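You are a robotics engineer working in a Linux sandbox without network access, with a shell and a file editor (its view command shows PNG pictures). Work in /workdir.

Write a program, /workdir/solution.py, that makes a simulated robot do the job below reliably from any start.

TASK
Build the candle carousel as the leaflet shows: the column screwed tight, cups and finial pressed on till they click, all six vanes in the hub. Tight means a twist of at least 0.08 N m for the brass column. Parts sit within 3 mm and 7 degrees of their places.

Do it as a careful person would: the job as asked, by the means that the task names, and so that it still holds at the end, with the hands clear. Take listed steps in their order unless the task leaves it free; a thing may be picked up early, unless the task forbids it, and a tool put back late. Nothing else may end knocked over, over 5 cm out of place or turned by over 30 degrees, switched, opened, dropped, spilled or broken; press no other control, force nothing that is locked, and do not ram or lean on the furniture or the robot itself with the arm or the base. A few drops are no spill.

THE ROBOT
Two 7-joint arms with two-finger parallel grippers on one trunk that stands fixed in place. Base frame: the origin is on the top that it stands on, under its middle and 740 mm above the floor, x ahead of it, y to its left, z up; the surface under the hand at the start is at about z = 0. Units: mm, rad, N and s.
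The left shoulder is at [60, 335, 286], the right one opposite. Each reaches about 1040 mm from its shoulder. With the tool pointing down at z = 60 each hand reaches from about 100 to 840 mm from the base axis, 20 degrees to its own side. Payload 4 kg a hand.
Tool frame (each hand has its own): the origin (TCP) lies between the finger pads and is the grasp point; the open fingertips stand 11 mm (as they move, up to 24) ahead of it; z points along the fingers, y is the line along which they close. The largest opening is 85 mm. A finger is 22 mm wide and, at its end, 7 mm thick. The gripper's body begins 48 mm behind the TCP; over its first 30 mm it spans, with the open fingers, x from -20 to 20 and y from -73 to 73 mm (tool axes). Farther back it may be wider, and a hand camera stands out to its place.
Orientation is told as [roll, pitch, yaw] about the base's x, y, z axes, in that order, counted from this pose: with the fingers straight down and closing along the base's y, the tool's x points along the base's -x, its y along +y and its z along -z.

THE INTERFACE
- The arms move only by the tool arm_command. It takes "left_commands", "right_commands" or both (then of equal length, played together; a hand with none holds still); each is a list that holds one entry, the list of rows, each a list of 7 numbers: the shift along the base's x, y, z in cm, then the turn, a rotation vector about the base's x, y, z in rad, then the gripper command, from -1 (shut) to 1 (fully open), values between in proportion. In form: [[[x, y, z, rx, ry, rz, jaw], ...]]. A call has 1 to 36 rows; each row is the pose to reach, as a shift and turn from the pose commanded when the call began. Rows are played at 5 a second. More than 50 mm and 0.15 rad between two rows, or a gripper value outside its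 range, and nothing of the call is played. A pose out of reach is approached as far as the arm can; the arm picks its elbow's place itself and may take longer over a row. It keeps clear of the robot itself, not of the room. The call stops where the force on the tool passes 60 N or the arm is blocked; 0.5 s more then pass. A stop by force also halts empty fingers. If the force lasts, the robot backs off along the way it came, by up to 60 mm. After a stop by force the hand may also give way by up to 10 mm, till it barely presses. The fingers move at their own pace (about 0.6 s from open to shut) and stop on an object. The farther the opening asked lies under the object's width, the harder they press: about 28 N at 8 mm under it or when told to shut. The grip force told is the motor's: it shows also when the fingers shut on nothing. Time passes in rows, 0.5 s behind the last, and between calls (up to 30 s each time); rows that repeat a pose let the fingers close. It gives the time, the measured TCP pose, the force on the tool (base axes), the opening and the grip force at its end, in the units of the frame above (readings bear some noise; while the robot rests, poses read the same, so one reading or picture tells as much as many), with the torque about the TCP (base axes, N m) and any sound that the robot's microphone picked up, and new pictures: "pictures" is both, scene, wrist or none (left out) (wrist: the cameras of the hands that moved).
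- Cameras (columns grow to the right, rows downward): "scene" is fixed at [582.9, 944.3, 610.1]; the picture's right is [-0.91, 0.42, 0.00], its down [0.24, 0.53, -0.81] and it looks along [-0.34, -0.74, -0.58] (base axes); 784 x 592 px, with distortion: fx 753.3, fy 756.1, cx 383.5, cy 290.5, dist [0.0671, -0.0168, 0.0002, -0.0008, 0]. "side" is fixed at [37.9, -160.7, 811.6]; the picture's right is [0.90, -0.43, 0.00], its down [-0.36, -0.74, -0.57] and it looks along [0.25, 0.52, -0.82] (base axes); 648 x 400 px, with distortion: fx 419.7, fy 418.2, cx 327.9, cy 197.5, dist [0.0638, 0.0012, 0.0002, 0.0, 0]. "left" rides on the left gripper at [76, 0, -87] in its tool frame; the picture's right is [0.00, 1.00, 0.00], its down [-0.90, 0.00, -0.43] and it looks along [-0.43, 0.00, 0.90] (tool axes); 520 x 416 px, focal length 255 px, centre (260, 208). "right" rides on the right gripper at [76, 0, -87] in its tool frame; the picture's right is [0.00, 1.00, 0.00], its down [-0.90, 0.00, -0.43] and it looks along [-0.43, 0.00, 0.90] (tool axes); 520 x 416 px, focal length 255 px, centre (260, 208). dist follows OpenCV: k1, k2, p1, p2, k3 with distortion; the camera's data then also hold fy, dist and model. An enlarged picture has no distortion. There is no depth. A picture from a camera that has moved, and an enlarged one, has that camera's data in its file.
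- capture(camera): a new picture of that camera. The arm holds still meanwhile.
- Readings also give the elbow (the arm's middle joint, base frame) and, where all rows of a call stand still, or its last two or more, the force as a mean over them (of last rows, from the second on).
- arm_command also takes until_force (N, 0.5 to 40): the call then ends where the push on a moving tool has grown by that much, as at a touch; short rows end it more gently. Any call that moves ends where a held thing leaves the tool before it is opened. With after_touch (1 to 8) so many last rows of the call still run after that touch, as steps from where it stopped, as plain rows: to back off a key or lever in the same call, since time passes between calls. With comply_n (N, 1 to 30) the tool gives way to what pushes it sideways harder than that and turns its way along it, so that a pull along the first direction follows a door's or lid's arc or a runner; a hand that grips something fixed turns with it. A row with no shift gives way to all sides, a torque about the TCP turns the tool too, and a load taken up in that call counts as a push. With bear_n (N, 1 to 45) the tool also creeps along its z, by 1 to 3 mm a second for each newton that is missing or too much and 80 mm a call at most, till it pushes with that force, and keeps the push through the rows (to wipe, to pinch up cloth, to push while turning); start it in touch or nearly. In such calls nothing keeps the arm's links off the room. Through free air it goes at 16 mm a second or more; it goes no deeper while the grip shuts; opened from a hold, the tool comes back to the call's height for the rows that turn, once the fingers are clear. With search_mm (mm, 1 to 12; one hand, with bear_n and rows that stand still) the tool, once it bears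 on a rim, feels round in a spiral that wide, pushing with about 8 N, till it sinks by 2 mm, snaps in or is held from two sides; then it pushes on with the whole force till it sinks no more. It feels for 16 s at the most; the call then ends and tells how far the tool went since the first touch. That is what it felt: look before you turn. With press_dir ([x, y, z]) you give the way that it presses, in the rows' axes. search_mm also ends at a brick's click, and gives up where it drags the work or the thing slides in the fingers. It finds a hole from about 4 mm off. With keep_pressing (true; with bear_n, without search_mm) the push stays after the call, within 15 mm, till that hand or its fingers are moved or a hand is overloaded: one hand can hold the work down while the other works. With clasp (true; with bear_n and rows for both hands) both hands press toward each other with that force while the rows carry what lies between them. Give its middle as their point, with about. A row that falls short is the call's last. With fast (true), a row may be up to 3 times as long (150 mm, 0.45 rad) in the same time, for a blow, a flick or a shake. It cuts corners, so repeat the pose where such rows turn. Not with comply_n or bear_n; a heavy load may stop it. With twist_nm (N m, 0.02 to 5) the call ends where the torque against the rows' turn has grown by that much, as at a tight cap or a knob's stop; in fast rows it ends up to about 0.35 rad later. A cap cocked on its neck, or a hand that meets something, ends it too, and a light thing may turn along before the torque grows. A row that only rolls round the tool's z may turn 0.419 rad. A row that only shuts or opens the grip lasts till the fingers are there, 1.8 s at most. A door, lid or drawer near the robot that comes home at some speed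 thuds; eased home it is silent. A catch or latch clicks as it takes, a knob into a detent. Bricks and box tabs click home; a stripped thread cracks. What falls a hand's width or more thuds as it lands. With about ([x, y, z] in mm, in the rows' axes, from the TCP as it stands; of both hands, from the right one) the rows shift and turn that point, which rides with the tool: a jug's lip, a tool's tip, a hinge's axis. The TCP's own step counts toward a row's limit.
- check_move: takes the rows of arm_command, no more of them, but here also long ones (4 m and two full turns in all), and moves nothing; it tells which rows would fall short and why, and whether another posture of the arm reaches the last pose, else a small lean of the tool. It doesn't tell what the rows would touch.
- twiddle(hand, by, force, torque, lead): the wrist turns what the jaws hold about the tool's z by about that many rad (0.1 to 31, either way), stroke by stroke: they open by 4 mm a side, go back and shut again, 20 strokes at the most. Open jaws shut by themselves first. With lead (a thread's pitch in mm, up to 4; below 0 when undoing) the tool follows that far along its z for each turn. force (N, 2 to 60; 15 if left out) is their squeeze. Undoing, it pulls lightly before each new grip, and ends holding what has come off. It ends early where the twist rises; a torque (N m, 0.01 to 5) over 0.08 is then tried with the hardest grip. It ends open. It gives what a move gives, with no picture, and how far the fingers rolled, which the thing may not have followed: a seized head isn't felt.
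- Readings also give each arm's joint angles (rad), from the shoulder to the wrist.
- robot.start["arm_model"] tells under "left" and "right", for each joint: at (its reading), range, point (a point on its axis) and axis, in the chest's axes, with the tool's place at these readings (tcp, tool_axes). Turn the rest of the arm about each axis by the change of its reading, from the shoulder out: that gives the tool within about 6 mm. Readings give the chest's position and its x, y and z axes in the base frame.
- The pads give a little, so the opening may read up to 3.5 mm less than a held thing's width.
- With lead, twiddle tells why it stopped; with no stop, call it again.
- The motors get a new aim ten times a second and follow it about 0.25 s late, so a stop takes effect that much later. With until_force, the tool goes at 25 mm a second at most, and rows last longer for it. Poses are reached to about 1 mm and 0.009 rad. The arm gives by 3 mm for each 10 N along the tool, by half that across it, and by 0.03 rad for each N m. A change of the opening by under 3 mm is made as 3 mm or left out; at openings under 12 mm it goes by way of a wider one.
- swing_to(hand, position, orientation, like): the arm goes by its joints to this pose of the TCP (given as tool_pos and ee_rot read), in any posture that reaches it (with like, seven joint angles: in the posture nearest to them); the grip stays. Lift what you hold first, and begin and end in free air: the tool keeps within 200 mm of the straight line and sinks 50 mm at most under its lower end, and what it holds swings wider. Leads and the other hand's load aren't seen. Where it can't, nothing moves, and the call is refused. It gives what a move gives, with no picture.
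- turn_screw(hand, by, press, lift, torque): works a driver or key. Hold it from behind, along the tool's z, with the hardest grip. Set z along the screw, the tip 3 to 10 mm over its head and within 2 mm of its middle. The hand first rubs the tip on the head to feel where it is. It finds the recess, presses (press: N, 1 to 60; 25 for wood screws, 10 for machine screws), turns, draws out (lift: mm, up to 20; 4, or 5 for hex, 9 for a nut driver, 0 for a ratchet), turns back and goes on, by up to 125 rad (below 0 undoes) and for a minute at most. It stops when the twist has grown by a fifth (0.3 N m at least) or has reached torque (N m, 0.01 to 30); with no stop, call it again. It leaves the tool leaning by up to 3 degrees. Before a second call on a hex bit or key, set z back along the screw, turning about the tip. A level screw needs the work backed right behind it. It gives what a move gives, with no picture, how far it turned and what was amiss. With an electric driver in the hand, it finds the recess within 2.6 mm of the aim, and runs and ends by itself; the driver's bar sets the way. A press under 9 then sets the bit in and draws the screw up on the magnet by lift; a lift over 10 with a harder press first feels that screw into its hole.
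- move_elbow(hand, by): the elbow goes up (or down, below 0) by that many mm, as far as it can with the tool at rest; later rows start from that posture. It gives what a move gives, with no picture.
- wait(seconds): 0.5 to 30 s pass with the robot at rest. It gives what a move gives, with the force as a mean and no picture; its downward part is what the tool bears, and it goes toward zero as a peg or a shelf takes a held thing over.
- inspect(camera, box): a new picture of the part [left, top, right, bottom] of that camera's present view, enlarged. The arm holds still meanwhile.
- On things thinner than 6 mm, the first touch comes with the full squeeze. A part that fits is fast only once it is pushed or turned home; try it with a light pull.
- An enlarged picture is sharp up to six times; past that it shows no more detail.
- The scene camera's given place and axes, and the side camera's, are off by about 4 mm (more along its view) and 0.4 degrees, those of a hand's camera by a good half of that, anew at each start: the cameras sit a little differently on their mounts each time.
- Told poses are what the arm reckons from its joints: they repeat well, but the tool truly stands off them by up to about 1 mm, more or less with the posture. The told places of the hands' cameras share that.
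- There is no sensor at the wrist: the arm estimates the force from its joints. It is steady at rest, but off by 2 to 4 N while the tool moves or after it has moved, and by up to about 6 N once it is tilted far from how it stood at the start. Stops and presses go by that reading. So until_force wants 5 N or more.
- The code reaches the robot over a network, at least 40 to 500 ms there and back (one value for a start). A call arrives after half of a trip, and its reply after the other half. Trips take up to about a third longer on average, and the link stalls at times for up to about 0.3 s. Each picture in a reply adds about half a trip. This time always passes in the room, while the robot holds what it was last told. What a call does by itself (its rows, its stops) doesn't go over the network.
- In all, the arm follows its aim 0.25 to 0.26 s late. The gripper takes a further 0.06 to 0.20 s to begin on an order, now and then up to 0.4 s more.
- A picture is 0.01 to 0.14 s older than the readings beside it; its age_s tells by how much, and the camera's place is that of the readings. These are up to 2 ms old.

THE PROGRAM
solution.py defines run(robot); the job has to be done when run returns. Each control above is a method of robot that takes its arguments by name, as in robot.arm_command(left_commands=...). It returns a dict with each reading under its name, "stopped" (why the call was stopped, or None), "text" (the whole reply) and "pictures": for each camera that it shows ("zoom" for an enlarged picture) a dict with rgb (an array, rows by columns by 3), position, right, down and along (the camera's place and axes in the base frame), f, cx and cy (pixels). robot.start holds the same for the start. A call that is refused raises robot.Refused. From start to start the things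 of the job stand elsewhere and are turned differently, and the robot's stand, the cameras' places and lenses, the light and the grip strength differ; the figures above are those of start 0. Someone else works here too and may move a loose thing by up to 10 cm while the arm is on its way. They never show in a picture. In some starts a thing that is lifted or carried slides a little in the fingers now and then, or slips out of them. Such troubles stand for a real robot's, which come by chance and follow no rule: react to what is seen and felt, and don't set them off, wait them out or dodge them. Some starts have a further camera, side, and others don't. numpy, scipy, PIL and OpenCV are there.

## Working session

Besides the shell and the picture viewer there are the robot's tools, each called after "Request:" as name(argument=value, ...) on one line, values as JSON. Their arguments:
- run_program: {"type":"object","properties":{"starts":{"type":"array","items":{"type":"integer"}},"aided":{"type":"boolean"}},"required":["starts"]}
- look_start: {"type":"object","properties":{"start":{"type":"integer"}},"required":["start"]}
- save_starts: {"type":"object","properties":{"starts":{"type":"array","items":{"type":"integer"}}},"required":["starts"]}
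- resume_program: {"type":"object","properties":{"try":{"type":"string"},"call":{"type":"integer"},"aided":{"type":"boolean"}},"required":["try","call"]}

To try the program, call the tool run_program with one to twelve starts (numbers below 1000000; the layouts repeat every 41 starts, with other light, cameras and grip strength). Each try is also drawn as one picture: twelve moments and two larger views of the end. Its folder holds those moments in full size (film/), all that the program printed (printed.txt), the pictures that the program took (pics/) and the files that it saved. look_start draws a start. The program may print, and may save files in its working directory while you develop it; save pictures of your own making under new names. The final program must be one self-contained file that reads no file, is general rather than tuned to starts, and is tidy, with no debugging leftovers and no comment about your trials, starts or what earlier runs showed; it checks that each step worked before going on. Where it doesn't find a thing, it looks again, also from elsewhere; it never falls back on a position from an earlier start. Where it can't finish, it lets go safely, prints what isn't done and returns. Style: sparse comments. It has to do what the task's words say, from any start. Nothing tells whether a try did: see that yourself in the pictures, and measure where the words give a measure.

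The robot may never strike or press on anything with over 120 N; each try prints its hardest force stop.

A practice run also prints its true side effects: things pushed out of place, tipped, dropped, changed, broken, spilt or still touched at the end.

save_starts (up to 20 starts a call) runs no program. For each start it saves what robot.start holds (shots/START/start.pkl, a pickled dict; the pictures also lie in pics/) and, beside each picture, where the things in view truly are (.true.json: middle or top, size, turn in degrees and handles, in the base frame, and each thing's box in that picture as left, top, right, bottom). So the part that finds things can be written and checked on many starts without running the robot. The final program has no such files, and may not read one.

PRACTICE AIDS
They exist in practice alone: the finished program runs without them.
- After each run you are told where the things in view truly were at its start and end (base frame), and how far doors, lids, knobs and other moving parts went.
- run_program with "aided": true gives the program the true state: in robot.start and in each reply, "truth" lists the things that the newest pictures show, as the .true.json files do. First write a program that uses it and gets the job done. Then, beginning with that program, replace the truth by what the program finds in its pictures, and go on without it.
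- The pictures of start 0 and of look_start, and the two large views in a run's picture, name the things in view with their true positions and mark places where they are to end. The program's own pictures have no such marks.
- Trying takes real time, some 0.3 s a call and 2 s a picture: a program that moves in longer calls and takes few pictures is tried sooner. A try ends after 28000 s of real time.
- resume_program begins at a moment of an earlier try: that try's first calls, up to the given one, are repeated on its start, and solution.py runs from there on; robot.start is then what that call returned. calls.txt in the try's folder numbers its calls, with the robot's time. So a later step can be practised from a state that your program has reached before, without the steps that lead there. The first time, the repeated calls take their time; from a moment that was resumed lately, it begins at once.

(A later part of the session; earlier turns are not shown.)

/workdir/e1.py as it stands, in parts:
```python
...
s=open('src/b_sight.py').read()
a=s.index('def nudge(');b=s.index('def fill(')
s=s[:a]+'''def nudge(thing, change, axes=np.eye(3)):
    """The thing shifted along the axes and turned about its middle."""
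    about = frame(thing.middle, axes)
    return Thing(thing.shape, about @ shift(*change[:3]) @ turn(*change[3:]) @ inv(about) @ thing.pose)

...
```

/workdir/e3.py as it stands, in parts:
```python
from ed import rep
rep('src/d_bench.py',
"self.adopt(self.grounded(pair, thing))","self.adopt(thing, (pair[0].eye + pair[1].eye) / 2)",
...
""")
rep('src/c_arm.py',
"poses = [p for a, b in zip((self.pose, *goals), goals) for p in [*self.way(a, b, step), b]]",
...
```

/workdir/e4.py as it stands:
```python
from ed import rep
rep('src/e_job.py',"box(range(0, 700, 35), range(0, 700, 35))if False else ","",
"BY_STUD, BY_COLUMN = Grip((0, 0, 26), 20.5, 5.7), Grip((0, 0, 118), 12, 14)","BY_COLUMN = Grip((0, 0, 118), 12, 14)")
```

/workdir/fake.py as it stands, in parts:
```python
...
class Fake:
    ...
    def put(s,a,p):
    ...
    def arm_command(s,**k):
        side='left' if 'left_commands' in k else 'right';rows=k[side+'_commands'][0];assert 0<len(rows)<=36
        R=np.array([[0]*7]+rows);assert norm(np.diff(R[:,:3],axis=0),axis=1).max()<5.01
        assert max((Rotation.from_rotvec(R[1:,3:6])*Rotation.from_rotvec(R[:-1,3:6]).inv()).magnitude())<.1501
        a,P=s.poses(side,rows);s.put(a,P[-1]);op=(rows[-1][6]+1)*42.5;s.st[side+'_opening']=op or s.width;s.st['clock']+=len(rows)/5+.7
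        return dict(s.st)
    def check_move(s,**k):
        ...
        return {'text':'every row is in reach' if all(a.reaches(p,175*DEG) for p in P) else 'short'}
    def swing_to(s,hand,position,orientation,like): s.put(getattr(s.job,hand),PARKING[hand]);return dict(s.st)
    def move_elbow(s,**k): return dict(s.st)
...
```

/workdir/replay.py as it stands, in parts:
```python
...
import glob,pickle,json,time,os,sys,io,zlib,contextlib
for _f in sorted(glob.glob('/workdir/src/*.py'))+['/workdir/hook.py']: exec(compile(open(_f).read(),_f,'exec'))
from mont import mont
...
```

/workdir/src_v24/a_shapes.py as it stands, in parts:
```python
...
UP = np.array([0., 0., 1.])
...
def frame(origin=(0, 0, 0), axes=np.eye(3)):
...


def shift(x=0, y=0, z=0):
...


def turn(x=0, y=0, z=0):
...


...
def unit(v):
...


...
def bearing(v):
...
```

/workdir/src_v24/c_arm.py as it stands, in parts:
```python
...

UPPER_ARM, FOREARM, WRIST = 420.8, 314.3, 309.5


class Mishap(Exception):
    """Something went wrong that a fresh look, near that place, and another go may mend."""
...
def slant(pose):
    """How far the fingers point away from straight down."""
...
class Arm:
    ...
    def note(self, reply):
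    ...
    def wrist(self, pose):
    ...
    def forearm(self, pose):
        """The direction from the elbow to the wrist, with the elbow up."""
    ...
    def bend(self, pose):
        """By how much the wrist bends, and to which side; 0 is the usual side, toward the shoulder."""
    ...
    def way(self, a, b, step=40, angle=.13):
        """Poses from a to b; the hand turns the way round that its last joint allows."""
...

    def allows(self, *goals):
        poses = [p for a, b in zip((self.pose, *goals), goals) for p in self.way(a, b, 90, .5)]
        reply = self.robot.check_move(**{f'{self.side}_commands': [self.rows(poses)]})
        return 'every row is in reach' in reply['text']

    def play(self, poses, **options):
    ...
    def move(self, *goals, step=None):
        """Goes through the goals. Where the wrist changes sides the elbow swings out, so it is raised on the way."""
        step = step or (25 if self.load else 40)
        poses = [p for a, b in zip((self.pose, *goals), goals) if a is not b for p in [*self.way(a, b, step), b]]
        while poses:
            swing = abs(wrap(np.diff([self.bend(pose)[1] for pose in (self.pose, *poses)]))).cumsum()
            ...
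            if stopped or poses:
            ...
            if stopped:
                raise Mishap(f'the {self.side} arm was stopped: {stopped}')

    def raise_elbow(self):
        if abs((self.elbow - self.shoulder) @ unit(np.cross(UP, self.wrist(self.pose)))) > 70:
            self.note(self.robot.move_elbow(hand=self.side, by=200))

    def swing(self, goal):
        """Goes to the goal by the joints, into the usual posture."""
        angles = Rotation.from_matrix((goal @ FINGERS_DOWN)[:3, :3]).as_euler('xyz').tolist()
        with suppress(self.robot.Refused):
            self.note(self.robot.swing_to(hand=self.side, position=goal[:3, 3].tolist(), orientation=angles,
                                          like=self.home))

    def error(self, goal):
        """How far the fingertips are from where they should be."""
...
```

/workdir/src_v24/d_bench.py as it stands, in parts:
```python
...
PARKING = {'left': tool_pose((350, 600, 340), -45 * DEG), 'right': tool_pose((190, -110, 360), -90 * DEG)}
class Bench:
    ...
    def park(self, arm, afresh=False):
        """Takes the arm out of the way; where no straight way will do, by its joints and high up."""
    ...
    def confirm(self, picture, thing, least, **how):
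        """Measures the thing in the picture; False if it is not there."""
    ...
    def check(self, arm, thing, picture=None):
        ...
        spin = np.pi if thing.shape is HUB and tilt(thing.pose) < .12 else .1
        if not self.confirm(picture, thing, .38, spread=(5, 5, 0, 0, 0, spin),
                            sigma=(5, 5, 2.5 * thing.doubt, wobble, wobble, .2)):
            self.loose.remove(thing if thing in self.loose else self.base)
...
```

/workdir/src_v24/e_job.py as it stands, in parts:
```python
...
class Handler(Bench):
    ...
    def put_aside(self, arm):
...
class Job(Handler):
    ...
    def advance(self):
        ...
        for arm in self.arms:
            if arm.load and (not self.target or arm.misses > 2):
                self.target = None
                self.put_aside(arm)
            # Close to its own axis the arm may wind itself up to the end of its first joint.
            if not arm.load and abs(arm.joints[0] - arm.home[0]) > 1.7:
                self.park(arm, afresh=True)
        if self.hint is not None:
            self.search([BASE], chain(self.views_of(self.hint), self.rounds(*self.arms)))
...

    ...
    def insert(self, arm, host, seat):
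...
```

```bash
cd /workdir; cat > /tmp/e.py <<'E'
import sys;sys.path.insert(0,'/workdir');from ed import rep
rep('src/c_arm.py',
"""    def allows(self, *goals):
        poses = [p for a, b in zip((self.pose, *goals), goals) for p in self.way(a, b, 90, .5)]
        reply = self.robot.check_move(**{f'{self.side}_commands': [self.rows(poses)]})
        return 'every row is in reach' in reply['text']
""","""    def last_joint(self, poses):
        \"\"\"The last joint's angles on a way, with the elbow up; a nearly straight wrist may change sides.\"\"\"
        angles = [bearing(self.forearm(pose) @ pose[:3, :3]) for pose in poses if self.bend(pose)[0] > .3]
        return np.unwrap([self.joints[6], *angles], period=np.pi)[1:]

    def allows(self, *goals):
        legs = list(zip((self.pose, *goals), goals))
        if (abs(self.last_joint([p for leg in legs for p in self.way(*leg)])) > LAST_JOINT_END).any():
            return False
        rows = self.rows([p for leg in legs for p in self.way(*leg, 90, .5)])
        return 'every row is in reach' in self.robot.check_move(**{f'{self.side}_commands': [rows]})['text']
""",
"UPPER_ARM, FOREARM, WRIST = 420.8, 314.3, 309.5\n","UPPER_ARM, FOREARM, WRIST = 420.8, 314.3, 309.5\nLAST_JOINT_END = 3.02\n",
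"""                raise Mishap(f'the {self.side} arm was stopped: {stopped}')

    def raise_elbow(self):
        if abs((self.elbow - self.shoulder) @ unit(np.cross(UP, self.wrist(self.pose)))) > 70:
""","""                raise Mishap(f'the {self.side} arm was stopped: {stopped}')
            if poses and self.elbow_out() > 200 and abs(self.joints[6]) > LAST_JOINT_END:
                raise Mishap(f'the {self.side} wrist can turn no further')

    def elbow_out(self):
        return abs((self.elbow - self.shoulder) @ unit(np.cross(UP, self.wrist(self.pose))))

    def wound_up(self):
        \"\"\"Whether the last joint is at its end or the first one, with the hand empty, is near its own.\"\"\"
        return abs(self.joints[6]) > LAST_JOINT_END or not self.load and abs(self.joints[0] - self.home[0]) > 1.7

    def raise_elbow(self):
        if self.elbow_out() > 70:
""")
rep('src/e_job.py',
"""            if arm.load and (not self.target or arm.misses > 2):
                self.target = None
                self.put_aside(arm)
            # Close to its own axis the arm may wind itself up to the end of its first joint.
            if not arm.load and abs(arm.joints[0] - arm.home[0]) > 1.7:
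                self.park(arm, afresh=True)
""","""            if arm.wound_up():
                self.park(arm, afresh=True)
            if arm.load and (not self.target or arm.misses > 2):
                self.target = None
                self.put_aside(arm)
""")
rep('src/d_bench.py',
"""        if not self.confirm(picture, thing, .38, spread=(5, 5, 0, 0, 0, spin),
""","""        if not self.confirm(picture, thing, .27 if thing is self.base else .38, spread=(5, 5, 0, 0, 0, spin),
""")
rep('fake.py',"a,P=s.poses(side,rows);s.put(a,P[-1]);","a,P=s.poses(side,rows);s.put(a,P[-1]);j=a.last_joint(P);s.st[side+'_joint angles']=a.joints[:6]+[j[-1] if len(j) else a.joints[6]];",
"s.put(getattr(s.job,hand),PARKING[hand]);","s.put(getattr(s.job,hand),PARKING[hand]);s.st[hand+'_joint angles']=list(like);")
E
python /tmp/e.py; cat > /tmp/j4.py <<'E'
exec(open('/workdir/replay.py').read())
np.set_printoptions(precision=2,suppress=True,linewidth=200)
class A(Arm):
    def __init__(s,side): s.side=side;s.load=None;s.sounds='';s.shoulder=np.array([60,330 if side=='left' else -330,286.])
tot=bad=0
for d in sorted(glob.glob('/workdir/runs/02[24]_start*')):
    try: log,st=pickle.load(open(d+'/record.pkl','rb'))
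    except Exception: continue
    last=None
    for i,(n,kw,r) in enumerate(log):
        if isinstance(r,str): continue
        if n=='check_move' and 'every row' in r['text']:
            side='left' if 'left_commands' in kw else 'right';a=A(side);a.note(last)
            P=[a.pose]+[shift(*np.array(q[:3])*10+a.pose[:3,3])@turn(*q[3:6])@frame(axes=a.pose[:3,:3]) for q in kw[side+'_commands'][0]]
            j=a.last_joint([p for x,y in zip(P,P[1:]) for p in a.way(x,y)]);tot+=1
            if (abs(j)>3.02).any():
                bad+=1;nx=[log[k][2] for k in range(i+1,min(len(log),i+9)) if log[k][0]=='arm_command' and side+'_commands' in log[k][1]] if log[i+1][0]!='check_move' else []
                print(d[-12:],i,side[0],np.array(a.joints[4:]),f'max {j[abs(j).argmax()]:.2f} end {j[-1]:.2f} slants {slant(P[0]):.2f} {slant(P[-1]):.2f}',[q[side+'_joint angles'][6] for q in nx])
        if 'left_joint angles' in r: last=r
print(tot,bad)
E
python /tmp/j4.py | cut -c1-180
```

```text
/022_start22 33 l [-0.08  1.42 -1.52] max -3.10 end -3.10 slants 0.00 0.00 []
/022_start22 34 l [-0.08  1.42 -1.52] max -3.08 end -3.08 slants 0.00 0.00 []
/022_start22 35 l [-0.08  1.42 -1.52] max -3.10 end -3.10 slants 0.00 0.00 [-1.515, -0.148, -0.154, -0.175, -0.183, -0.183, -0.173]
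/022_start22 65 l [-0.06  1.42 -1.53] max -3.08 end -3.08 slants 0.00 0.00 [-1.534, -0.086, -0.091, -0.082, -0.096, -0.086, -0.176]
/022_start22 85 l [0.21 0.91 1.87] max 4.75 end 4.75 slants 0.01 0.00 [-0.133, -1.669]
/022_start22 92 l [ 0.06  1.43 -1.67] max -3.17 end -3.17 slants 0.01 0.17 []
/022_start22 93 l [ 0.06  1.43 -1.67] max -3.21 end -3.21 slants 0.01 0.17 []
/022_start22 94 l [ 0.06  1.43 -1.67] max -3.17 end -3.17 slants 0.01 0.17 [-1.669, -0.534, -0.094, -0.108, -0.098, -0.098]
/022_start22 128 l [-0.27  0.52 -2.23] max -6.31 end -6.30 slants 0.00 0.17 []
/022_start22 129 l [-0.27  0.52 -2.23] max -5.19 end -5.19 slants 0.00 0.17 []
/022_start22 130 l [-0.27  0.52 -2.23] max -6.31 end -6.31 slants 0.00 0.17 [-2.438, -2.438, 0.227, 0.218, 0.234, 0.215, 0.269]
/022_start22 156 l [-0.7   0.47 -0.83] max -3.99 end -3.99 slants 0.17 0.00 [-0.888, -0.888, 0.904, 0.885, 0.902, 0.894, 0.892, 0.89]
/022_start22 166 l [-0.03  0.39  0.89] max 3.12 end 3.12 slants 0.00 0.17 []
/022_start22 168 l [-0.03  0.39  0.89] max 3.12 end 3.12 slants 0.00 0.17 [0.881, 0.881, 0.3, 0.3, 0.3, 0.3, 0.3]
/022_start22 201 l [ 0.03  1.11 -2.37] max -5.93 end -5.93 slants 0.00 0.79 []
/022_start22 223 l [-0.64  1.16  2.77] max 8.38 end 8.38 slants 0.78 0.00 []
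/022_start22 224 l [-0.64  1.16  2.77] max 8.38 end 8.38 slants 0.78 0.00 [2.45, 2.452, -0.777, -1.939]
/022_start22 243 l [-0.26  1.22 -1.89] max -3.49 end -3.43 slants 0.00 0.79 []
/022_start22 244 l [-0.26  1.22 -1.89] max -5.88 end -5.88 slants 0.00 0.66 []
/022_start22 245 l [-0.26  1.22 -1.89] max -3.49 end -3.49 slants 0.00 0.79 [-1.894, -0.279, 0.332, 0.346, 0.34, 0.33, 0.325]
/022_start22 280 l [-0.17  1.21 -1.98] max -3.53 end -3.48 slants 0.01 0.79 []
/022_start22 281 l [-0.17  1.21 -1.98] max -5.79 end -5.79 slants 0.01 0.66 []
/022_start22 282 l [-0.17  1.21 -1.98] max -3.53 end -3.53 slants 0.01 0.79 [-1.983, -0.278, 0.281, 0.271, 0.278, 0.236, 0.237]
/022_start22 306 l [-0.39  1.07  2.46] max 8.32 end 8.32 slants 0.66 0.00 []
/022_start22 307 l [-0.39  1.07  2.46] max 8.32 end 8.32 slants 0.66 0.00 [2.29, 2.29, -0.742, -1.838]
/022_start22 314 l [-0.17  1.16 -1.84] max -3.18 end -3.18 slants 0.00 0.17 []
/022_start22 315 l [-0.17  1.16 -1.84] max -4.44 end -4.14 slants 0.00 0.17 []
/022_start22 316 l [-0.17  1.16 -1.84] max -3.18 end -3.18 slants 0.00 0.17 [-1.838, 0.073, 0.072, 0.072, 0.063, 0.072, 0.077]
/022_start22 342 l [0.78 0.5  0.65] max 3.72 end 3.72 slants 0.18 0.00 [0.719, 0.719, -0.726, -0.74, -0.738, -0.742, -0.742, -0.747]
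/022_start22 379 l [-0.17  1.2  -2.29] max -4.02 end -4.02 slants 0.00 0.00 [-2.065, -2.073, -0.031]
/022_start22 382 l [-0.23  1.28 -2.06] max -3.15 end -3.15 slants 0.00 0.00 []
/022_start22 384 l [-0.23  1.28 -2.06] max -3.15 end -3.15 slants 0.00 0.00 [-2.073, -0.031, -0.033, -0.045, -0.035, -0.042, -0.037]
/022_start22 408 l [-0.29  0.69 -2.18] max -3.20 end -3.20 slants 0.02 0.00 []
/022_start22 409 l [-0.29  0.69 -2.18] max -3.99 end -3.99 slants 0.02 0.00 []
/022_start22 410 l [-0.29  0.69 -2.18] max -3.20 end -3.20 slants 0.02 0.00 [-2.18, 0.023, 0.021, 0.017, 0.017, 0.021, 0.023]
/022_start22 459 l [-0.56  1.26  2.61] max 8.40 end 8.40 slants 0.86 0.00 []
/022_start22 460 l [-0.56  1.26  2.61] max 8.40 end 8.40 slants 0.86 0.00 [2.405, 2.405, -0.74, -1.906]
/022_start22 477 l [-0.05  1.11 -2.27] max -6.19 end -6.19 slants 0.00 0.79 []
/022_start22 500 l [-1.08  0.81  2.9 ] max 8.48 end 8.48 slants 0.78 0.00 []
/022_start22 501 l [-1.08  0.81  2.9 ] max 8.48 end 8.48 slants 0.78 0.00 [2.375, 2.377, -1.487, -2.168]
/022_start22 514 l [-0.02  1.14 -2.42] max -4.05 end -4.05 slants 0.00 0.00 [-2.178, -2.18, -0.347]
/022_start22 517 l [-0.05  1.19 -2.18] max -3.07 end -3.07 slants 0.00 0.00 []
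/022_start22 519 l [-0.05  1.19 -2.18] max -3.07 end -3.07 slants 0.00 0.00 [-2.18, -0.347, -0.354, -0.344, -0.346, -0.347, -0.405]
/022_start22 545 l [ 0.26  0.56 -1.95] max -3.12 end -3.12 slants 0.04 0.00 []
/022_start22 546 l [ 0.26  0.56 -1.95] max -3.11 end -3.11 slants 0.04 0.00 []
/022_start22 547 l [ 0.26  0.56 -1.95] max -3.12 end -3.12 slants 0.04 0.00 [-1.649, -1.649, -0.206, -0.215, -0.215, -0.208, -0.195]
/022_start22 572 l [-0.01  1.1  -1.81] max -3.10 end -3.10 slants 0.00 0.00 []
/022_start22 573 l [-0.01  1.1  -1.81] max -3.11 end -3.11 slants 0.00 0.00 []
/022_start22 574 l [-0.01  1.1  -1.81] max -3.10 end -3.10 slants 0.00 0.00 [-1.808, -0.463, -0.454, -0.454, -0.454, -0.463, -0.546]
/022_start22 906 l [-0.06  1.42 -1.53] max -4.69 end -4.69 slants 0.00 0.81 []
/022_start22 907 l [-0.06  1.42 -1.53] max -4.67 end -4.67 slants 0.00 0.81 [-1.529, 0.581, 1.216, 1.374, 1.37]
/022_start22 927 l [-0.25  1.5   1.38] max 4.28 end 4.28 slants 0.81 0.15 [-1.129, -1.119, -1.134, -1.138, -1.126, -1.136]
/022_start22 964 l [-0.13  1.43 -1.46] max -4.44 end -4.44 slants 0.00 0.79 []
/022_start22 965 l [-0.13  1.43 -1.46] max -4.42 end -4.42 slants 0.00 0.79 [-1.457, 0.634, 1.178, 1.178, 1.189, 1.199]
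/022_start22 993 l [-0.1   1.11  2.31] max 4.75 end 4.75 slants 0.22 0.00 [-0.033, -1.531]
/022_start22 1014 l [-0.07  1.42 -1.53] max -4.53 end -4.53 slants 0.00 0.81 []
/022_start22 1015 l [-0.07  1.42 -1.53] max -4.52 end -4.52 slants 0.00 0.81 [-1.531, 0.438, 1.033, 1.388, 1.393]
/022_start22 1034 l [-0.29  1.66  1.4 ] max 5.23 end 5.23 slants 0.80 0.17 [-1.367, -1.923, -2.149, -2.11, -2.128, -2.096]
/022_start27 32 l [-0.11  1.42 -1.48] max -3.19 end -3.19 slants 0.00 0.00 []
/022_start27 33 l [-0.11  1.42 -1.48] max -3.09 end -3.09 slants 0.00 0.00 []
/022_start27 34 l [-0.11  1.42 -1.48] max -3.19 end -3.19 slants 0.00 0.00 [-1.484, 0.035, 0.04, 0.04, 0.024, 0.04, 0.04]
/022_start27 69 l [-0.08  1.42 -1.51] max -3.25 end -3.25 slants 0.00 0.00 [-1.513, 0.117, 0.12, 0.138, 0.073, 0.061, 0.072]
/022_start27 87 l [0.17 0.91 1.95] max 4.75 end 4.75 slants 0.01 0.00 [0.206, -0.888]
/022_start27 95 l [-0.46  1.55 -1.07] max -3.24 end -3.24 slants 0.00 0.00 []
/022_start27 96 l [-0.46  1.55 -1.07] max -3.15 end -3.15 slants 0.00 0.00 []
/022_start27 97 l [-0.46  1.55 -1.07] max -3.24 end -3.24 slants 0.00 0.00 [0.159, 0.15, 0.169, 0.171, 0.161, 0.541, 0.539]
/022_start27 150 l [-0.17  1.16 -2.23] max -3.16 end -3.16 slants 0.00 0.17 []
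/022_start27 151 l [-0.17  1.16 -2.23] max -3.15 end -3.15 slants 0.00 0.17 []
/022_start27 152 l [-0.17  1.16 -2.23] max -3.16 end -3.16 slants 0.00 0.17 [-2.229, 0.621, 0.459, 0.457]
/022_start27 165 l [-0.24  1.18 -1.73] max -3.15 end -3.15 slants 0.00 0.17 []
/022_start27 166 l [-0.24  1.18 -1.73] max -3.15 end -3.15 slants 0.00 0.17 []
/022_start27 167 l [-0.24  1.18 -1.73] max -3.15 end -3.15 slants 0.00 0.17 [-1.73, 0.557, 0.293, 0.508, 0.527, 0.55]
/022_start27 205 l [-0.34  0.54 -2.18] max -6.28 end -6.28 slants 0.00 0.17 []
/022_start27 206 l [-0.34  0.54 -2.18] max -5.26 end -5.26 slants 0.00 0.17 []
/022_start27 207 l [-0.34  0.54 -2.18] max -6.28 end -6.28 slants 0.00 0.17 [-2.253, -2.253, 0.572, 0.593, 0.621, 0.606]
/022_start27 248 l [-0.4   0.43  1.26] max 3.25 end 3.24 slants 0.01 0.39 []
/022_start27 256 l [-0.4   0.43  1.26] max 6.02 end 6.02 slants 0.01 0.79 []
/022_start27 257 l [-0.4   0.43  1.26] max 3.25 end 3.25 slants 0.01 0.39 [1.098, 1.098, 0.445, 0.312, 0.33, 0.351]
/022_start27 281 l [ 0.65  0.72 -2.47] max -4.28 end -4.28 slants 0.79 0.00 []
/022_start27 282 l [ 0.65  0.72 -2.47] max -4.28 end -4.28 slants 0.79 0.00 [-2.133, -2.133, -1.709, -1.74]
/022_start27 290 l [-0.17  1.15 -1.74] max -3.18 end -3.18 slants 0.00 0.17 []
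/022_start27 291 l [-0.17  1.15 -1.74] max -4.49 end -4.18 slants 0.00 0.17 []
/022_start27 292 l [-0.17  1.15 -1.74] max -3.18 end -3.18 slants 0.00 0.17 [-1.74, 0.698, 0.525, 0.541, 0.564, 0.74]
/022_start27 319 l [-0.02  0.33  1.68] max 3.85 end 3.85 slants 0.17 0.00 [1.639, 1.639, 0.215, -0.026, -0.003, -0.087]
/022_start27 358 l [-0.25  0.71  2.99] max 6.27 end 6.27 slants 0.03 0.00 []
/022_start27 359 l [-0.25  0.71  2.99] max 4.49 end 4.49 slants 0.03 0.00 []
/022_start27 360 l [-0.25  0.71  2.99] max 6.27 end 6.27 slants 0.03 0.00 [2.986, 0.983, 0.742, 0.41, 0.44, 0.463]
/022_start27 391 l [-0.37  0.62  2.33] max 3.08 end 3.08 slants 0.03 0.00 []
/022_start27 392 l [-0.37  0.62  2.33] max 4.90 end 4.90 slants 0.03 0.00 []
/022_start27 393 l [-0.37  0.62  2.33] max 3.08 end 3.08 slants 0.03 0.00 [2.33, 0.724, 0.559, 0.574, 0.571, 0.583]
/022_start27 422 l [-0.28  0.59 -1.33] max -3.37 end -3.37 slants 0.01 0.00 []
/022_start27 448 l [-0.09  1.13 -1.59] max -3.37 end -3.37 slants 0.00 0.00 []
/022_start27 730 l [ 0.09  1.42 -1.7 ] max -4.41 end -4.41 slants 0.00 0.83 []
/022_start27 731 l [ 0.09  1.42 -1.7 ] max -4.40 end -4.40 slants 0.00 0.83 [-1.698, -0.052, 0.396, 1.131, 1.124]
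/022_start27 753 l [-0.23  1.62  1.13] max 3.19 end 3.19 slants 0.82 0.22 [-0.066, 0.056, 0.056, 0.065, 0.065, 0.051]
/022_start27 876 l [-0.01  1.41 -1.6 ] max -4.35 end -4.35 slants 0.01 0.79 []
/022_start27 877 l [-0.01  1.41 -1.6 ] max -4.33 end -4.33 slants 0.01 0.79 [-1.597, 0.168, 0.637, -0.941]
/022_start27 884 l [-0.27  1.61  1.04] max 4.75 end 4.75 slants 0.79 0.00 [-0.941, -1.449]
/022_start27 934 l [-0.14  1.43 -1.45] max -4.61 end -4.61 slants 0.00 0.79 []
/022_start27 935 l [-0.14  1.43 -1.45] max -4.60 end -4.60 slants 0.00 0.79 [0.639, 1.326, 1.314, 1.314, 1.321, 1.321]
/022_start27 969 l [0.01 1.   2.2 ] max 5.79 end 5.79 slants 0.04 0.00 []
/022_start27 970 l [0.01 1.   2.2 ] max 5.79 end 5.79 slants 0.04 0.00 [2.218, 2.218, -0.581, -2.503, -1.611]
/022_start27 976 l [-0.08  1.12 -2.5 ] max -4.68 end -4.68 slants 0.00 0.00 [-1.611]
s/022_start4 32 l [-0.09  1.43 -1.5 ] max -3.17 end -3.17 slants 0.00 0.00 []
s/022_start4 33 l [-0.09  1.43 -1.5 ] max -3.18 end -3.18 slants 0.00 0.00 []
s/022_start4 34 l [-0.09  1.43 -1.5 ] max -3.17 end -3.17 slants 0.00 0.00 [-1.497, -0.03, -0.005, -0.007, -0.016, -0.016, -0.031]
s/022_start4 57 l [-0.    1.1  -2.35] max -3.14 end -3.14 slants 0.00 0.00 []
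s/022_start4 58 l [-0.    1.1  -2.35] max -3.18 end -3.18 slants 0.00 0.00 []
s/022_start4 59 l [-0.    1.1  -2.35] max -3.14 end -3.14 slants 0.00 0.00 [-2.344, -0.11, -0.122, -0.157, -0.155, -0.155, -0.14]
s/022_start4 90 l [-0.04  1.42 -1.55] max -3.19 end -3.19 slants 0.00 0.00 [-1.548, 0.012, 0.007, -0.086, -0.087]
s/022_start4 104 l [0.24 0.91 1.9 ] max 4.75 end 4.75 slants 0.02 0.00 [-0.131, -1.656]
s/022_start4 111 l [ 0.05  1.42 -1.66] max -3.36 end -3.36 slants 0.01 0.00 []
s/022_start4 113 l [ 0.05  1.42 -1.66] max -3.36 end -3.36 slants 0.01 0.00 [0.047, 0.031, 0.042, 0.03, 0.031, -0.178, -0.19]
s/022_start4 173 l [0.15 0.51 2.59] max 6.29 end 6.29 slants 0.00 0.17 []
s/022_start4 174 l [0.15 0.51 2.59] max 7.67 end 7.38 slants 0.00 0.17 []
s/022_start4 175 l [0.15 0.51 2.59] max 6.29 end 6.29 slants 0.00 0.17 [2.595, 2.58, 0.913, 0.578, 0.297, 0.304]
s/022_start4 200 l [-0.81  0.52 -0.7 ] max -4.01 end -4.01 slants 0.17 0.00 [-0.85, -0.85, 1.052, 1.058, 1.065, 1.054, 1.068, 1.073]
s/022_start4 242 l [0.5  0.4  0.98] max 3.71 end 3.71 slants 0.17 0.00 [1.051, 1.052, -0.405, -0.398, -0.396, -0.391, -0.396, -0.389]
s/022_start4 289 l [-0.08  1.16 -2.51] max -6.22 end -6.22 slants 0.01 0.00 []
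s/022_start4 290 l [-0.08  1.16 -2.51] max -3.77 end -3.77 slants 0.01 0.00 []
s/022_start4 291 l [-0.08  1.16 -2.51] max -6.22 end -6.22 slants 0.01 0.00 [-2.513, -0.258, -0.253, -0.257, -0.255, -0.253, -0.293]
s/022_start4 320 l [-0.17  0.65 -2.33] max -6.29 end -6.29 slants 0.02 0.00 []
s/022_start4 321 l [-0.17  0.65 -2.33] max -7.14 end -7.14 slants 0.02 0.00 []
s/022_start4 322 l [-0.17  0.65 -2.33] max -6.29 end -6.29 slants 0.02 0.00 [-2.363, -2.363, -0.112, -0.115, -0.113, -0.11, -0.105]
s/022_start4 432 l [ 0.01  1.41 -1.61] max -3.15 end -3.15 slants 0.01 0.00 []
s/022_start4 433 l [ 0.01  1.41 -1.61] max -3.10 end -3.10 slants 0.01 0.00 []
s/022_start4 434 l [ 0.01  1.41 -1.61] max -3.15 end -3.15 slants 0.01 0.00 [-1.613, -0.33, -0.328, -0.332, -0.325, -0.321, -0.401]
s/022_start4 466 l [ 0.01  1.1  -1.55] max -3.10 end -3.10 slants 0.00 0.79 []
s/022_start4 467 l [ 0.01  1.1  -1.55] max -6.63 end -6.63 slants 0.00 0.89 []
s/022_start4 468 l [ 0.01  1.1  -1.55] max -3.10 end -3.10 slants 0.00 0.79 [-1.552, -0.557, -0.106, -0.106, -0.105, -0.106]
s/022_start4 485 l [ 0.01  1.32 -0.1 ] max -3.43 end -3.43 slants 0.78 0.89 [1.077, 2.51, 2.646, 2.646, 2.627]
s/022_start4 493 l [-0.36  0.45  2.63] max 7.84 end 7.84 slants 0.89 0.00 []
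s/022_start4 494 l [-0.36  0.45  2.63] max 7.84 end 7.84 slants 0.89 0.00 [2.45, 2.45, -0.297]
s/022_start4 501 l [-0.2   1.15 -1.22] max -3.11 end -3.11 slants 0.00 0.17 []
s/022_start4 502 l [-0.2   1.15 -1.22] max -3.11 end -3.11 slants 0.00 0.17 []
s/022_start4 503 l [-0.2   1.15 -1.22] max -3.10 end -3.10 slants 0.00 0.17 [-1.222, -0.892, -0.496, -0.611, -0.606, -0.597]
s/022_start4 775 l [ 0.05  1.42 -1.65] max -3.30 end -3.17 slants 0.00 0.65 []
s/022_start4 776 l [ 0.05  1.42 -1.65] max -3.30 end -3.24 slants 0.00 0.65 [-1.649, -1.649, -0.328, 0.703, 0.45, 0.473]
s/022_start4 807 l [-0.38  1.63  2.8 ] max 4.40 end 4.40 slants 0.83 0.00 []
s/022_start4 808 l [-0.38  1.63  2.8 ] max 4.40 end 4.40 slants 0.83 0.00 [2.709, 2.751, 2.752, 2.66, 2.271]
s/022_start4 814 l [-0.7   0.65  2.66] max 5.71 end 5.71 slants 0.01 0.00 []
s/022_start4 815 l [-0.7   0.65  2.66] max 5.71 end 5.71 slants 0.01 0.00 [2.271, 2.272, -0.269, -1.368]
s/022_start4 822 l [-0.17  1.14 -2.27] max -4.28 end -4.28 slants 0.01 0.00 []
s/022_start4 823 l [-0.17  1.14 -2.27] max -4.28 end -4.28 slants 0.01 0.00 [-2.302, -2.532]
s/022_start4 919 l [-0.12  1.42 -1.48] max -4.41 end -4.41 slants 0.00 0.83 []
s/022_start4 920 l [-0.12  1.42 -1.48] max -4.40 end -4.40 slants 0.00 0.83 [-1.475, 0.49, 1.063, 1.07, 1.07, 1.072]
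s/022_start4 958 l [0.21 1.05 0.99] max 4.75 end 4.75 slants 0.16 0.00 [-0.909, -1.532]
s/022_start4 993 l [-0.06  1.41 -1.53] max -3.71 end -3.71 slants 0.00 0.00 []
s/022_start4 994 l [-0.06  1.41 -1.53] max -3.54 end -3.54 slants 0.00 0.00 [-1.531, -0.072, -0.255, -0.058, 0.031, 0.119, 0.691]
s/022_start4 1050 l [ 0.53  1.35 -1.56] max -4.58 end -4.58 slants 0.76 0.00 []
s/022_start4 1054 l [ 0.25  1.44 -1.82] max -4.58 end -4.58 slants 0.00 0.00 [-0.038, 0.281, 1.016, 1.016, 1.056]
s/022_start4 1061 l [0.44 0.6  1.06] max 5.71 end 5.71 slants 0.00 0.00 []
s/022_start4 1062 l [0.44 0.6  1.06] max 5.71 end 5.71 slants 0.00 0.00 [1.335, 1.333, -1.689, -2.187]
s/022_start4 1069 l [-0.14  1.13 -2.27] max -4.42 end -4.42 slants 0.00 0.00 []
s/022_start4 1070 l [-0.14  1.13 -2.27] max -4.42 end -4.42 slants 0.00 0.00 [-1.878, -2.217]
s/022_start4 1084 l [ 0.02  1.1  -2.11] max -3.50 end -3.50 slants 0.00 0.00 []
s/022_start4 1085 l [ 0.02  1.1  -2.11] max -3.50 end -3.50 slants 0.00 0.00 [-2.115, -0.354, -0.073, -0.082, -0.068, -0.173]
< truncated lines 158-334 >
..._start105 236 l [-0.47  0.4  -1.03] max -3.86 end -3.86 slants 0.17 0.00 [-1.073, -1.073, 0.463, 0.431, 0.445, 0.44, 0.431, 0.422]
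024_start105 273 l [-0.68  0.94  2.62] max 8.11 end 8.11 slants 0.79 0.00 []
024_start105 274 l [-0.68  0.94  2.62] max 8.11 end 8.11 slants 0.79 0.00 [2.255, 2.255, -1.077, -1.717]
024_start105 294 l [-0.05  1.11 -2.02] max -3.66 end -3.61 slants 0.00 0.65 []
024_start105 295 l [-0.05  1.11 -2.02] max -5.91 end -5.91 slants 0.00 0.79 []
024_start105 296 l [-0.05  1.11 -2.02] max -3.66 end -3.66 slants 0.00 0.65 [-2.018, 0.082, 0.405, 0.4, 0.405, 0.408, 0.401]
024_start105 322 l [-0.6   1.03  2.62] max 7.98 end 7.98 slants 0.79 0.00 []
024_start105 323 l [-0.6   1.03  2.62] max 7.98 end 7.98 slants 0.79 0.00 [2.375, 2.377, -0.925, -1.562]
024_start105 330 l [-0.11  1.13 -1.56] max -3.16 end -3.15 slants 0.01 0.17 []
024_start105 331 l [-0.11  1.13 -1.56] max -4.48 end -4.18 slants 0.01 0.17 []
024_start105 332 l [-0.11  1.13 -1.56] max -3.16 end -3.16 slants 0.01 0.17 [-1.562, 0.021, 0.026, 0.03, 0.023, 0.026, 0.035]
024_start105 359 l [0.78 0.45 0.88] max 3.86 end 3.86 slants 0.17 0.00 [1.119, 1.119, -0.824, -0.824, -0.84, -0.838, -0.824, -0.831]
024_start105 395 l [0.33 0.67 2.28] max 6.28 end 6.28 slants 0.01 0.00 []
024_start105 396 l [0.33 0.67 2.28] max 4.51 end 4.51 slants 0.01 0.00 []
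024_start105 397 l [0.33 0.67 2.28] max 6.28 end 6.28 slants 0.01 0.00 [2.279, 0.328, 0.23, 0.225, 0.232, 0.227, 0.241]
024_start105 423 l [0.08 0.54 1.7 ] max 3.09 end 3.09 slants 0.02 0.00 []
024_start105 424 l [0.08 0.54 1.7 ] max 4.91 end 4.91 slants 0.02 0.00 []
024_start105 425 l [0.08 0.54 1.7 ] max 3.09 end 3.09 slants 0.02 0.00 [1.702, 0.271, 0.269, 0.267, 0.269, 0.271, 0.284]
024_start105 454 l [-0.12  0.55 -1.65] max -3.28 end -3.28 slants 0.03 0.00 []
024_start105 701 l [ 0.    1.11 -2.54] max -4.68 end -4.68 slants 0.00 0.00 [-1.475]
024_start105 738 l [-0.11  1.42 -1.48] max -4.23 end -4.23 slants 0.00 0.79 []
024_start105 739 l [-0.11  1.42 -1.48] max -4.21 end -4.21 slants 0.00 0.79 [-1.475, 1.03, 1.016, 1.005, 1.012, 1.004]
024_start105 759 l [-0.6   1.35  1.03] max 4.10 end 4.10 slants 0.78 0.04 [-0.965, -0.979, -0.92, -0.951, -0.951, -0.927]
024_start105 780 l [-0.01  1.12 -2.5 ] max -4.68 end -4.68 slants 0.00 0.00 [-1.504]
024_start106 35 l [-0.07  1.42 -1.52] max -3.08 end -3.08 slants 0.00 0.00 []
024_start106 36 l [-0.07  1.42 -1.52] max -3.08 end -3.08 slants 0.00 0.00 []
024_start106 37 l [-0.07  1.42 -1.52] max -3.08 end -3.08 slants 0.00 0.00 [-1.524, -0.099, -0.096, -0.096, -0.126, -0.14, -0.15]
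024_start106 70 l [-0.05  1.41 -1.55] max -3.08 end -3.08 slants 0.00 0.00 [-1.546, -0.033, -0.007, -0.012, -0.136, -0.136, -0.124]
024_start106 88 l [0.15 0.9  2.15] max 4.75 end 4.75 slants 0.01 0.00 [0.265, -0.941]
024_start106 97 l [-0.06  1.42 -1.54] max -3.62 end -3.62 slants 0.00 0.00 []
024_start106 154 l [0.37 0.53 2.2 ] max 6.28 end 6.28 slants 0.00 0.17 []
024_start106 155 l [0.37 0.53 2.2 ] max 7.67 end 7.35 slants 0.00 0.17 []
024_start106 156 l [0.37 0.53 2.2 ] max 6.28 end 6.28 slants 0.00 0.17 [2.215, 2.215, 0.52, 0.351, 0.255, 0.244]
024_start106 185 l [-0.72  0.5  -0.63] max -4.84 end -4.84 slants 0.17 0.00 [-0.981, -0.979, 1.429, 1.653, 1.634, 1.646, 1.641, 1.642]
024_start106 196 l [0.06 0.36 1.64] max 3.19 end 3.19 slants 0.00 0.17 []
024_start106 198 l [0.06 0.36 1.64] max 3.19 end 3.19 slants 0.00 0.17 [1.649, 1.649, 0.377, 0.185, 0.194, 0.194]
024_start106 225 l [0.75 0.47 0.86] max 3.91 end 3.91 slants 0.17 0.00 [1.075, 1.075, -0.866, -0.878, -0.874, -0.857, -0.862, -0.866]
024_start106 234 l [ 0.09  0.37 -0.87] max -3.09 end -3.09 slants 0.00 0.00 []
024_start106 235 l [ 0.09  0.37 -0.87] max -5.71 end -5.71 slants 0.00 0.00 []
024_start106 236 l [ 0.09  0.37 -0.87] max -3.09 end -3.09 slants 0.00 0.00 [-0.752, -0.752, -0.009, 0.002, -0.003, -0.003, 0.005]
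024_start106 268 l [0.31 0.7  2.25] max 6.28 end 6.28 slants 0.03 0.00 []
024_start106 269 l [0.31 0.7  2.25] max 4.58 end 4.58 slants 0.03 0.00 []
024_start106 270 l [0.31 0.7  2.25] max 6.28 end 6.28 slants 0.03 0.00 [2.25, 0.337, 0.241, 0.234, 0.234, 0.26, 0.26]
024_start106 318 l [-0.17  0.55 -1.62] max -3.09 end -3.09 slants 0.01 0.17 []
024_start106 319 l [-0.17  0.55 -1.62] max -3.36 end -3.35 slants 0.01 0.17 []
024_start106 320 l [-0.17  0.55 -1.62] max -3.06 end -3.06 slants 0.01 0.17 [-1.878, -1.878, 0.435, 0.318, 0.445, 0.433]
024_start106 596 l [-0.13  1.43 -1.46] max -4.17 end -4.17 slants 0.00 0.90 []
024_start106 597 l [-0.13  1.43 -1.46] max -4.15 end -4.15 slants 0.00 0.90 [-1.459, 0.422, 0.817, 0.833, 0.838, 0.831]
024_start106 615 l [-0.18  1.72  0.85] max 4.29 end 4.29 slants 0.92 0.15 [-1.147, -1.098, -1.115, -1.138, -1.122, -1.115]
024_start106 653 l [-0.15  1.43 -1.44] max -4.49 end -4.49 slants 0.00 0.78 []
024_start106 654 l [-0.15  1.43 -1.44] max -4.47 end -4.47 slants 0.00 0.78 [-1.443, 0.508, 1.155, 1.145, 1.148, 1.143]
024_start106 672 l [-0.01  1.03  1.24] max 4.75 end 4.75 slants 0.02 0.00 [-0.738, -1.546]
024_start106 701 l [-0.05  1.42 -1.54] max -5.32 end -5.32 slants 0.01 0.01 [0.824, 2.208, 2.155, 2.14, 2.14, 2.147]
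024_start106 715 l [-0.02  1.    2.15] max 5.71 end 5.71 slants 0.04 0.00 []
024_start106 716 l [-0.02  1.    2.15] max 5.71 end 5.71 slants 0.04 0.00 [2.159, 2.166, -0.67, -2.505, -1.564]
024_start106 722 l [-0.04  1.11 -2.5 ] max -4.68 end -4.68 slants 0.00 0.00 [-1.564]
024_start107 30 l [-0.05  1.43 -1.55] max -3.17 end -3.17 slants 0.01 0.00 []
024_start107 31 l [-0.05  1.43 -1.55] max -3.23 end -3.23 slants 0.01 0.00 []
024_start107 32 l [-0.05  1.43 -1.55] max -3.17 end -3.17 slants 0.01 0.00 [-1.548, -0.126, -0.119, -0.145, -0.119, -0.119, -0.188]
024_start107 68 l [ 0.01  1.42 -1.61] max -3.23 end -3.23 slants 0.00 0.00 [-1.607, 0.176, 0.176, 0.199, 0.18, 0.18, 0.002]
024_start107 88 l [0.18 0.9  2.13] max 4.75 end 4.75 slants 0.01 0.00 [0.25, -0.951]
024_start107 96 l [-0.04  1.42 -1.56] max -3.41 end -3.41 slants 0.00 0.00 []
024_start107 98 l [-0.04  1.42 -1.56] max -3.41 end -3.41 slants 0.00 0.00 [0.311, 0.318, 0.328, 0.328, 0.342, 0.237, 0.237]
024_start107 144 l [-0.    1.1  -2.62] max -3.72 end -3.72 slants 0.00 0.00 []
024_start107 145 l [-0.    1.1  -2.62] max -3.95 end -3.95 slants 0.00 0.00 [-2.532, -2.304]
024_start107 147 l [-0.    1.1  -2.62] max -3.72 end -3.72 slants 0.00 0.00 [-2.532, -2.304]
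024_start107 151 l [-0.02  1.15 -2.53] max -3.95 end -3.95 slants 0.00 0.00 [-2.304, -2.306, -0.572]
024_start107 155 l [-0.02  1.11 -2.3 ] max -3.20 end -3.19 slants 0.01 0.17 []
024_start107 193 l [0.34 0.53 2.35] max 6.26 end 6.26 slants 0.01 0.17 []
024_start107 194 l [0.34 0.53 2.35] max 7.70 end 7.39 slants 0.01 0.17 []
024_start107 195 l [0.34 0.53 2.35] max 6.26 end 6.26 slants 0.01 0.17 [2.368, 2.368, 0.564, 0.38, 0.314, 0.33]
024_start107 225 l [-0.82  0.54 -0.71] max -3.97 end -3.97 slants 0.16 0.00 [-0.785, -0.785, 1.044, 1.075, 1.056, 1.059, 1.077, 1.082]
024_start107 235 l [-0.19  0.39  1.04] max 3.13 end 3.13 slants 0.00 0.17 []
024_start107 237 l [-0.19  0.39  1.04] max 3.12 end 3.12 slants 0.00 0.17 [1.018, 1.018, 0.45, 0.182, 0.19, 0.188]
024_start107 265 l [0.76 0.45 0.83] max 3.74 end 3.74 slants 0.18 0.00 [1.052, 1.052, -0.714, -0.714, -0.717, -0.716, -0.709, -0.717]
024_start107 304 l [-0.24  0.66 -2.27] max -6.29 end -6.29 slants 0.00 0.00 []
024_start107 305 l [-0.24  0.66 -2.27] max -8.15 end -8.15 slants 0.00 0.00 []
024_start107 306 l [-0.24  0.66 -2.27] max -6.29 end -6.29 slants 0.00 0.00 [-2.295, -2.295, -0.049, -0.047, -0.038, -0.045, -0.047]
024_start107 410 l [-0.06  1.13 -2.32] max -6.30 end -6.30 slants 0.00 0.00 []
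024_start107 411 l [-0.06  1.13 -2.32] max -4.63 end -4.63 slants 0.00 0.00 []
024_start107 412 l [-0.06  1.13 -2.32] max -6.30 end -6.30 slants 0.00 0.00 [-2.316, -0.084, -0.068, -0.112, -0.115, -0.108, -0.108]
024_start107 682 l [-0.02  1.11 -2.56] max -4.68 end -4.68 slants 0.00 0.00 [-1.532]
024_start107 718 l [-0.07  1.42 -1.53] max -3.73 end -3.73 slants 0.00 0.79 []
024_start107 719 l [-0.07  1.42 -1.53] max -3.70 end -3.70 slants 0.00 0.79 [-1.534, 0.312, 0.545, 0.56, 0.56, 0.574]
024_start107 751 l [0.03 0.99 2.16] max 5.74 end 5.74 slants 0.02 0.00 []
024_start107 752 l [0.03 0.99 2.16] max 5.74 end 5.74 slants 0.02 0.00 [2.178, 2.178, -0.576, -2.47, -1.635]
024_start107 758 l [-0.08  1.11 -2.47] max -4.68 end -4.68 slants 0.01 0.00 [-1.635]
024_start110 31 l [-0.03  1.42 -1.58] max -3.17 end -3.17 slants 0.00 0.00 []
024_start110 32 l [-0.03  1.42 -1.58] max -3.14 end -3.14 slants 0.00 0.00 []
024_start110 33 l [-0.03  1.42 -1.58] max -3.17 end -3.17 slants 0.00 0.00 [-1.578, -0.178, -0.173, -0.175, -0.175, -0.18, -0.232]
024_start110 67 l [ 0.02  1.42 -1.62] max -3.14 end -3.14 slants 0.00 0.00 [-1.623, 0.009, 0.035, 0.026, 0.031, 0.017, -0.197]
024_start110 87 l [0.28 0.91 1.99] max 4.75 end 4.75 slants 0.01 0.00 [0.393, -0.834]
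024_start110 95 l [-0.02  1.41 -1.57] max -3.49 end -3.49 slants 0.00 0.00 []
024_start110 97 l [-0.02  1.41 -1.57] max -3.49 end -3.49 slants 0.00 0.00 [0.351, 0.372, 0.387, 0.387, 0.361, 0.216, 0.246]
024_start110 154 l [0.32 0.5  2.28] max 6.04 end 6.04 slants 0.01 0.17 []
024_start110 155 l [0.32 0.5  2.28] max 7.63 end 7.32 slants 0.01 0.17 []
024_start110 156 l [0.32 0.5  2.28] max 6.03 end 6.03 slants 0.01 0.17 [2.299, 2.306, 0.602, 0.527, 0.534, 0.543]
024_start110 187 l [-0.86  0.53 -0.58] max -3.85 end -3.85 slants 0.18 0.00 [-0.668, -0.667, 0.918, 1.009, 1.023, 0.962]
024_start110 194 l [-0.23  0.37  0.96] max 3.12 end 3.12 slants 0.00 0.17 []
024_start110 196 l [-0.23  0.37  0.96] max 3.12 end 3.12 slants 0.00 0.17 [0.929, 0.927, 0.358, 0.194, 0.202, 0.208]
024_start110 224 l [0.69 0.47 0.79] max 3.87 end 3.87 slants 0.18 0.00 [0.984, 0.984, -0.791, -0.799, -0.785, -0.782, -0.789, -0.789]
024_start110 265 l [0.24 0.66 2.36] max 6.28 end 6.28 slants 0.01 0.00 []
024_start110 266 l [0.24 0.66 2.36] max 4.52 end 4.52 slants 0.01 0.00 []
024_start110 267 l [0.24 0.66 2.36] max 6.28 end 6.28 slants 0.01 0.00 [2.361, 0.394, 0.298, 0.291, 0.342, 0.342, 0.335]
024_start110 299 l [-0.05  1.22 -2.27] max -3.20 end -3.20 slants 0.01 0.00 []
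024_start110 300 l [-0.05  1.22 -2.27] max -4.90 end -4.90 slants 0.01 0.00 []
024_start110 301 l [-0.05  1.22 -2.27] max -3.20 end -3.20 slants 0.01 0.00 [-2.272, -0.195, -0.084, -0.082, -0.087, -0.082]
024_start110 344 l [-0.61  1.07 -0.84] max -5.89 end -5.89 slants 0.65 0.92 [1.826, 2.616, 2.616, 2.58, 2.208]
024_start110 350 l [-0.75  1.01  2.58] max 8.26 end 8.26 slants 0.92 0.00 []
024_start110 351 l [-0.75  1.01  2.58] max 8.26 end 8.26 slants 0.92 0.00 [2.208, 2.208, -1.18, -1.311, -1.792]
024_start110 369 l [-0.15  1.17 -2.05] max -5.68 end -5.68 slants 0.00 0.79 []
024_start110 392 l [-0.01  1.16 -2.19] max -6.31 end -6.31 slants 0.00 0.79 []
024_start110 393 l [-0.01  1.16 -2.19] max -3.46 end -3.39 slants 0.00 0.79 []
024_start110 394 l [-0.01  1.16 -2.19] max -6.15 end -6.15 slants 0.00 0.79 [-2.185, 0.035, 1.583, 2.981, 2.986, 2.983]
024_start110 413 l [-1.2   0.12  2.82] max 3.27 end 2.87 slants 0.78 0.79 [2.525, 1.991, 1.262, 0.344, 0.344, 0.382]
024_start110 439 l [-0.16  1.16 -1.83] max -3.16 end -3.16 slants 0.00 0.00 []
024_start110 441 l [-0.16  1.16 -1.83] max -3.16 end -3.16 slants 0.00 0.00 [-1.838, 0.129, 0.131, 0.162, 0.162, 0.147, 0.164]
024_start110 467 l [ 0.08  0.5  -0.85] max -3.12 end -3.12 slants 0.04 0.00 []
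024_start110 468 l [ 0.08  0.5  -0.85] max -3.29 end -3.29 slants 0.04 0.00 []
024_start110 469 l [ 0.08  0.5  -0.85] max -3.12 end -3.12 slants 0.04 0.00 [-0.768, -0.768, 0.269, 0.264, 0.264, 0.271, 0.264]
024_start110 775 l [-0.13  1.43 -1.46] max -4.41 end -4.41 slants 0.01 0.83 []
024_start110 776 l [-0.13  1.43 -1.46] max -4.40 end -4.40 slants 0.01 0.83 [-1.459, 0.506, 1.082, 1.077, 1.08, 1.08]
024_start110 835 l [0.21 0.89 1.97] max 4.75 end 4.75 slants 0.16 0.00 [-0.051, -1.602]
024_start110 887 l [-0.04  1.11 -2.48] max -4.68 end -4.68 slants 0.00 0.00 [-1.552]
024_start119 31 l [-0.11  1.42 -1.47] max -3.16 end -3.16 slants 0.00 0.00 []
024_start119 32 l [-0.11  1.42 -1.47] max -3.11 end -3.11 slants 0.00 0.00 []
024_start119 33 l [-0.11  1.42 -1.47] max -3.16 end -3.16 slants 0.00 0.00 [-1.473, -0.002, 0.019, 0.007, 0.017, 0.014, 0.003]
024_start119 70 l [-0.09  1.42 -1.5 ] max -3.12 end -3.12 slants 0.00 0.00 [-1.499, -0.042, -0.037, -0.04, -0.037, -0.037, -0.084]
024_start119 87 l [0.26 0.92 1.97] max 4.75 end 4.75 slants 0.01 0.00 [-0.017, -1.639]
024_start119 94 l [ 0.03  1.42 -1.64] max -3.14 end -3.14 slants 0.01 0.17 []
024_start119 95 l [ 0.03  1.42 -1.64] max -3.55 end -3.52 slants 0.01 0.17 []
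024_start119 96 l [ 0.03  1.42 -1.64] max -3.14 end -3.14 slants 0.01 0.17 [-1.639, -0.456, 0.035, 0.038, 0.044, 0.038]
024_start119 130 l [-0.26  0.52 -1.78] max -3.16 end -3.16 slants 0.00 0.17 []
024_start119 132 l [-0.26  0.52 -1.78] max -3.16 end -3.16 slants 0.00 0.17 [-1.97, -1.97, 0.098, 0.106, 0.096, 0.101, 0.105]
024_start119 169 l [0.28 0.47 1.1 ] max 3.17 end 3.17 slants 0.00 0.35 []
024_start119 171 l [0.28 0.47 1.1 ] max 3.17 end 3.17 slants 0.00 0.35 [1.117, 1.117, 0.089, 0.094, 0.098, 0.099, 0.099]
024_start119 235 l [-0.19  0.69 -1.86] max -3.14 end -3.14 slants 0.04 0.00 []
024_start119 236 l [-0.19  0.69 -1.86] max -5.57 end -5.57 slants 0.04 0.00 []
024_start119 237 l [-0.19  0.69 -1.86] max -3.14 end -3.14 slants 0.04 0.00 [-1.913, -1.913, 0.037, 0.047, 0.052, 0.059, 0.044]
024_start119 267 l [-0.1   1.13 -1.94] max -3.19 end -3.19 slants 0.00 0.00 []
024_start119 268 l [-0.1   1.13 -1.94] max -5.57 end -5.57 slants 0.00 0.00 []
024_start119 269 l [-0.1   1.13 -1.94] max -3.19 end -3.19 slants 0.00 0.00 [-1.934, 0.038, 0.047, 0.049, 0.049, 0.049, 0.04]
024_start119 291 l [0.22 0.64 2.21] max 4.75 end 4.75 slants 0.03 0.00 [0.15, -1.489]
024_start119 338 l [ 0.02  1.1  -2.16] max -3.08 end -3.08 slants 0.00 0.00 []
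024_start119 340 l [ 0.02  1.1  -2.16] max -3.08 end -3.08 slants 0.00 0.00 [-2.155, -0.009, -0.012, -0.005, -0.005, -0.005, 0.002]
024_start119 363 l [ 0.09  0.51 -1.09] max -3.08 end -3.08 slants 0.04 0.00 []
024_start119 364 l [ 0.09  0.51 -1.09] max -3.11 end -3.11 slants 0.04 0.00 []
024_start119 365 l [ 0.09  0.51 -1.09] max -3.08 end -3.08 slants 0.04 0.00 [-1.038, -1.038, 0.134, 0.157, 0.161, 0.143, 0.201]
024_start119 643 l [-0.11  1.42 -1.48] max -3.41 end -3.20 slants 0.00 0.52 []
024_start119 646 l [-0.11  1.42 -1.48] max -3.41 end -3.24 slants 0.00 0.52 [-1.489, -1.489, -0.148, -0.424, -0.086, -0.147]
024_start119 673 l [-0.34  1.49  2.64] max 3.63 end 3.63 slants 0.90 0.90 []
024_start119 674 l [-0.34  1.49  2.64] max 3.63 end 3.63 slants 0.90 0.90 [2.498]
024_start119 691 l [-0.41  1.53  2.48] max 7.89 end 7.89 slants 0.90 0.00 [0.182, -1.367]
024_start119 706 l [ 0.03  1.11 -2.62] max -4.68 end -4.68 slants 0.01 0.00 [-1.363]
2087 487
```

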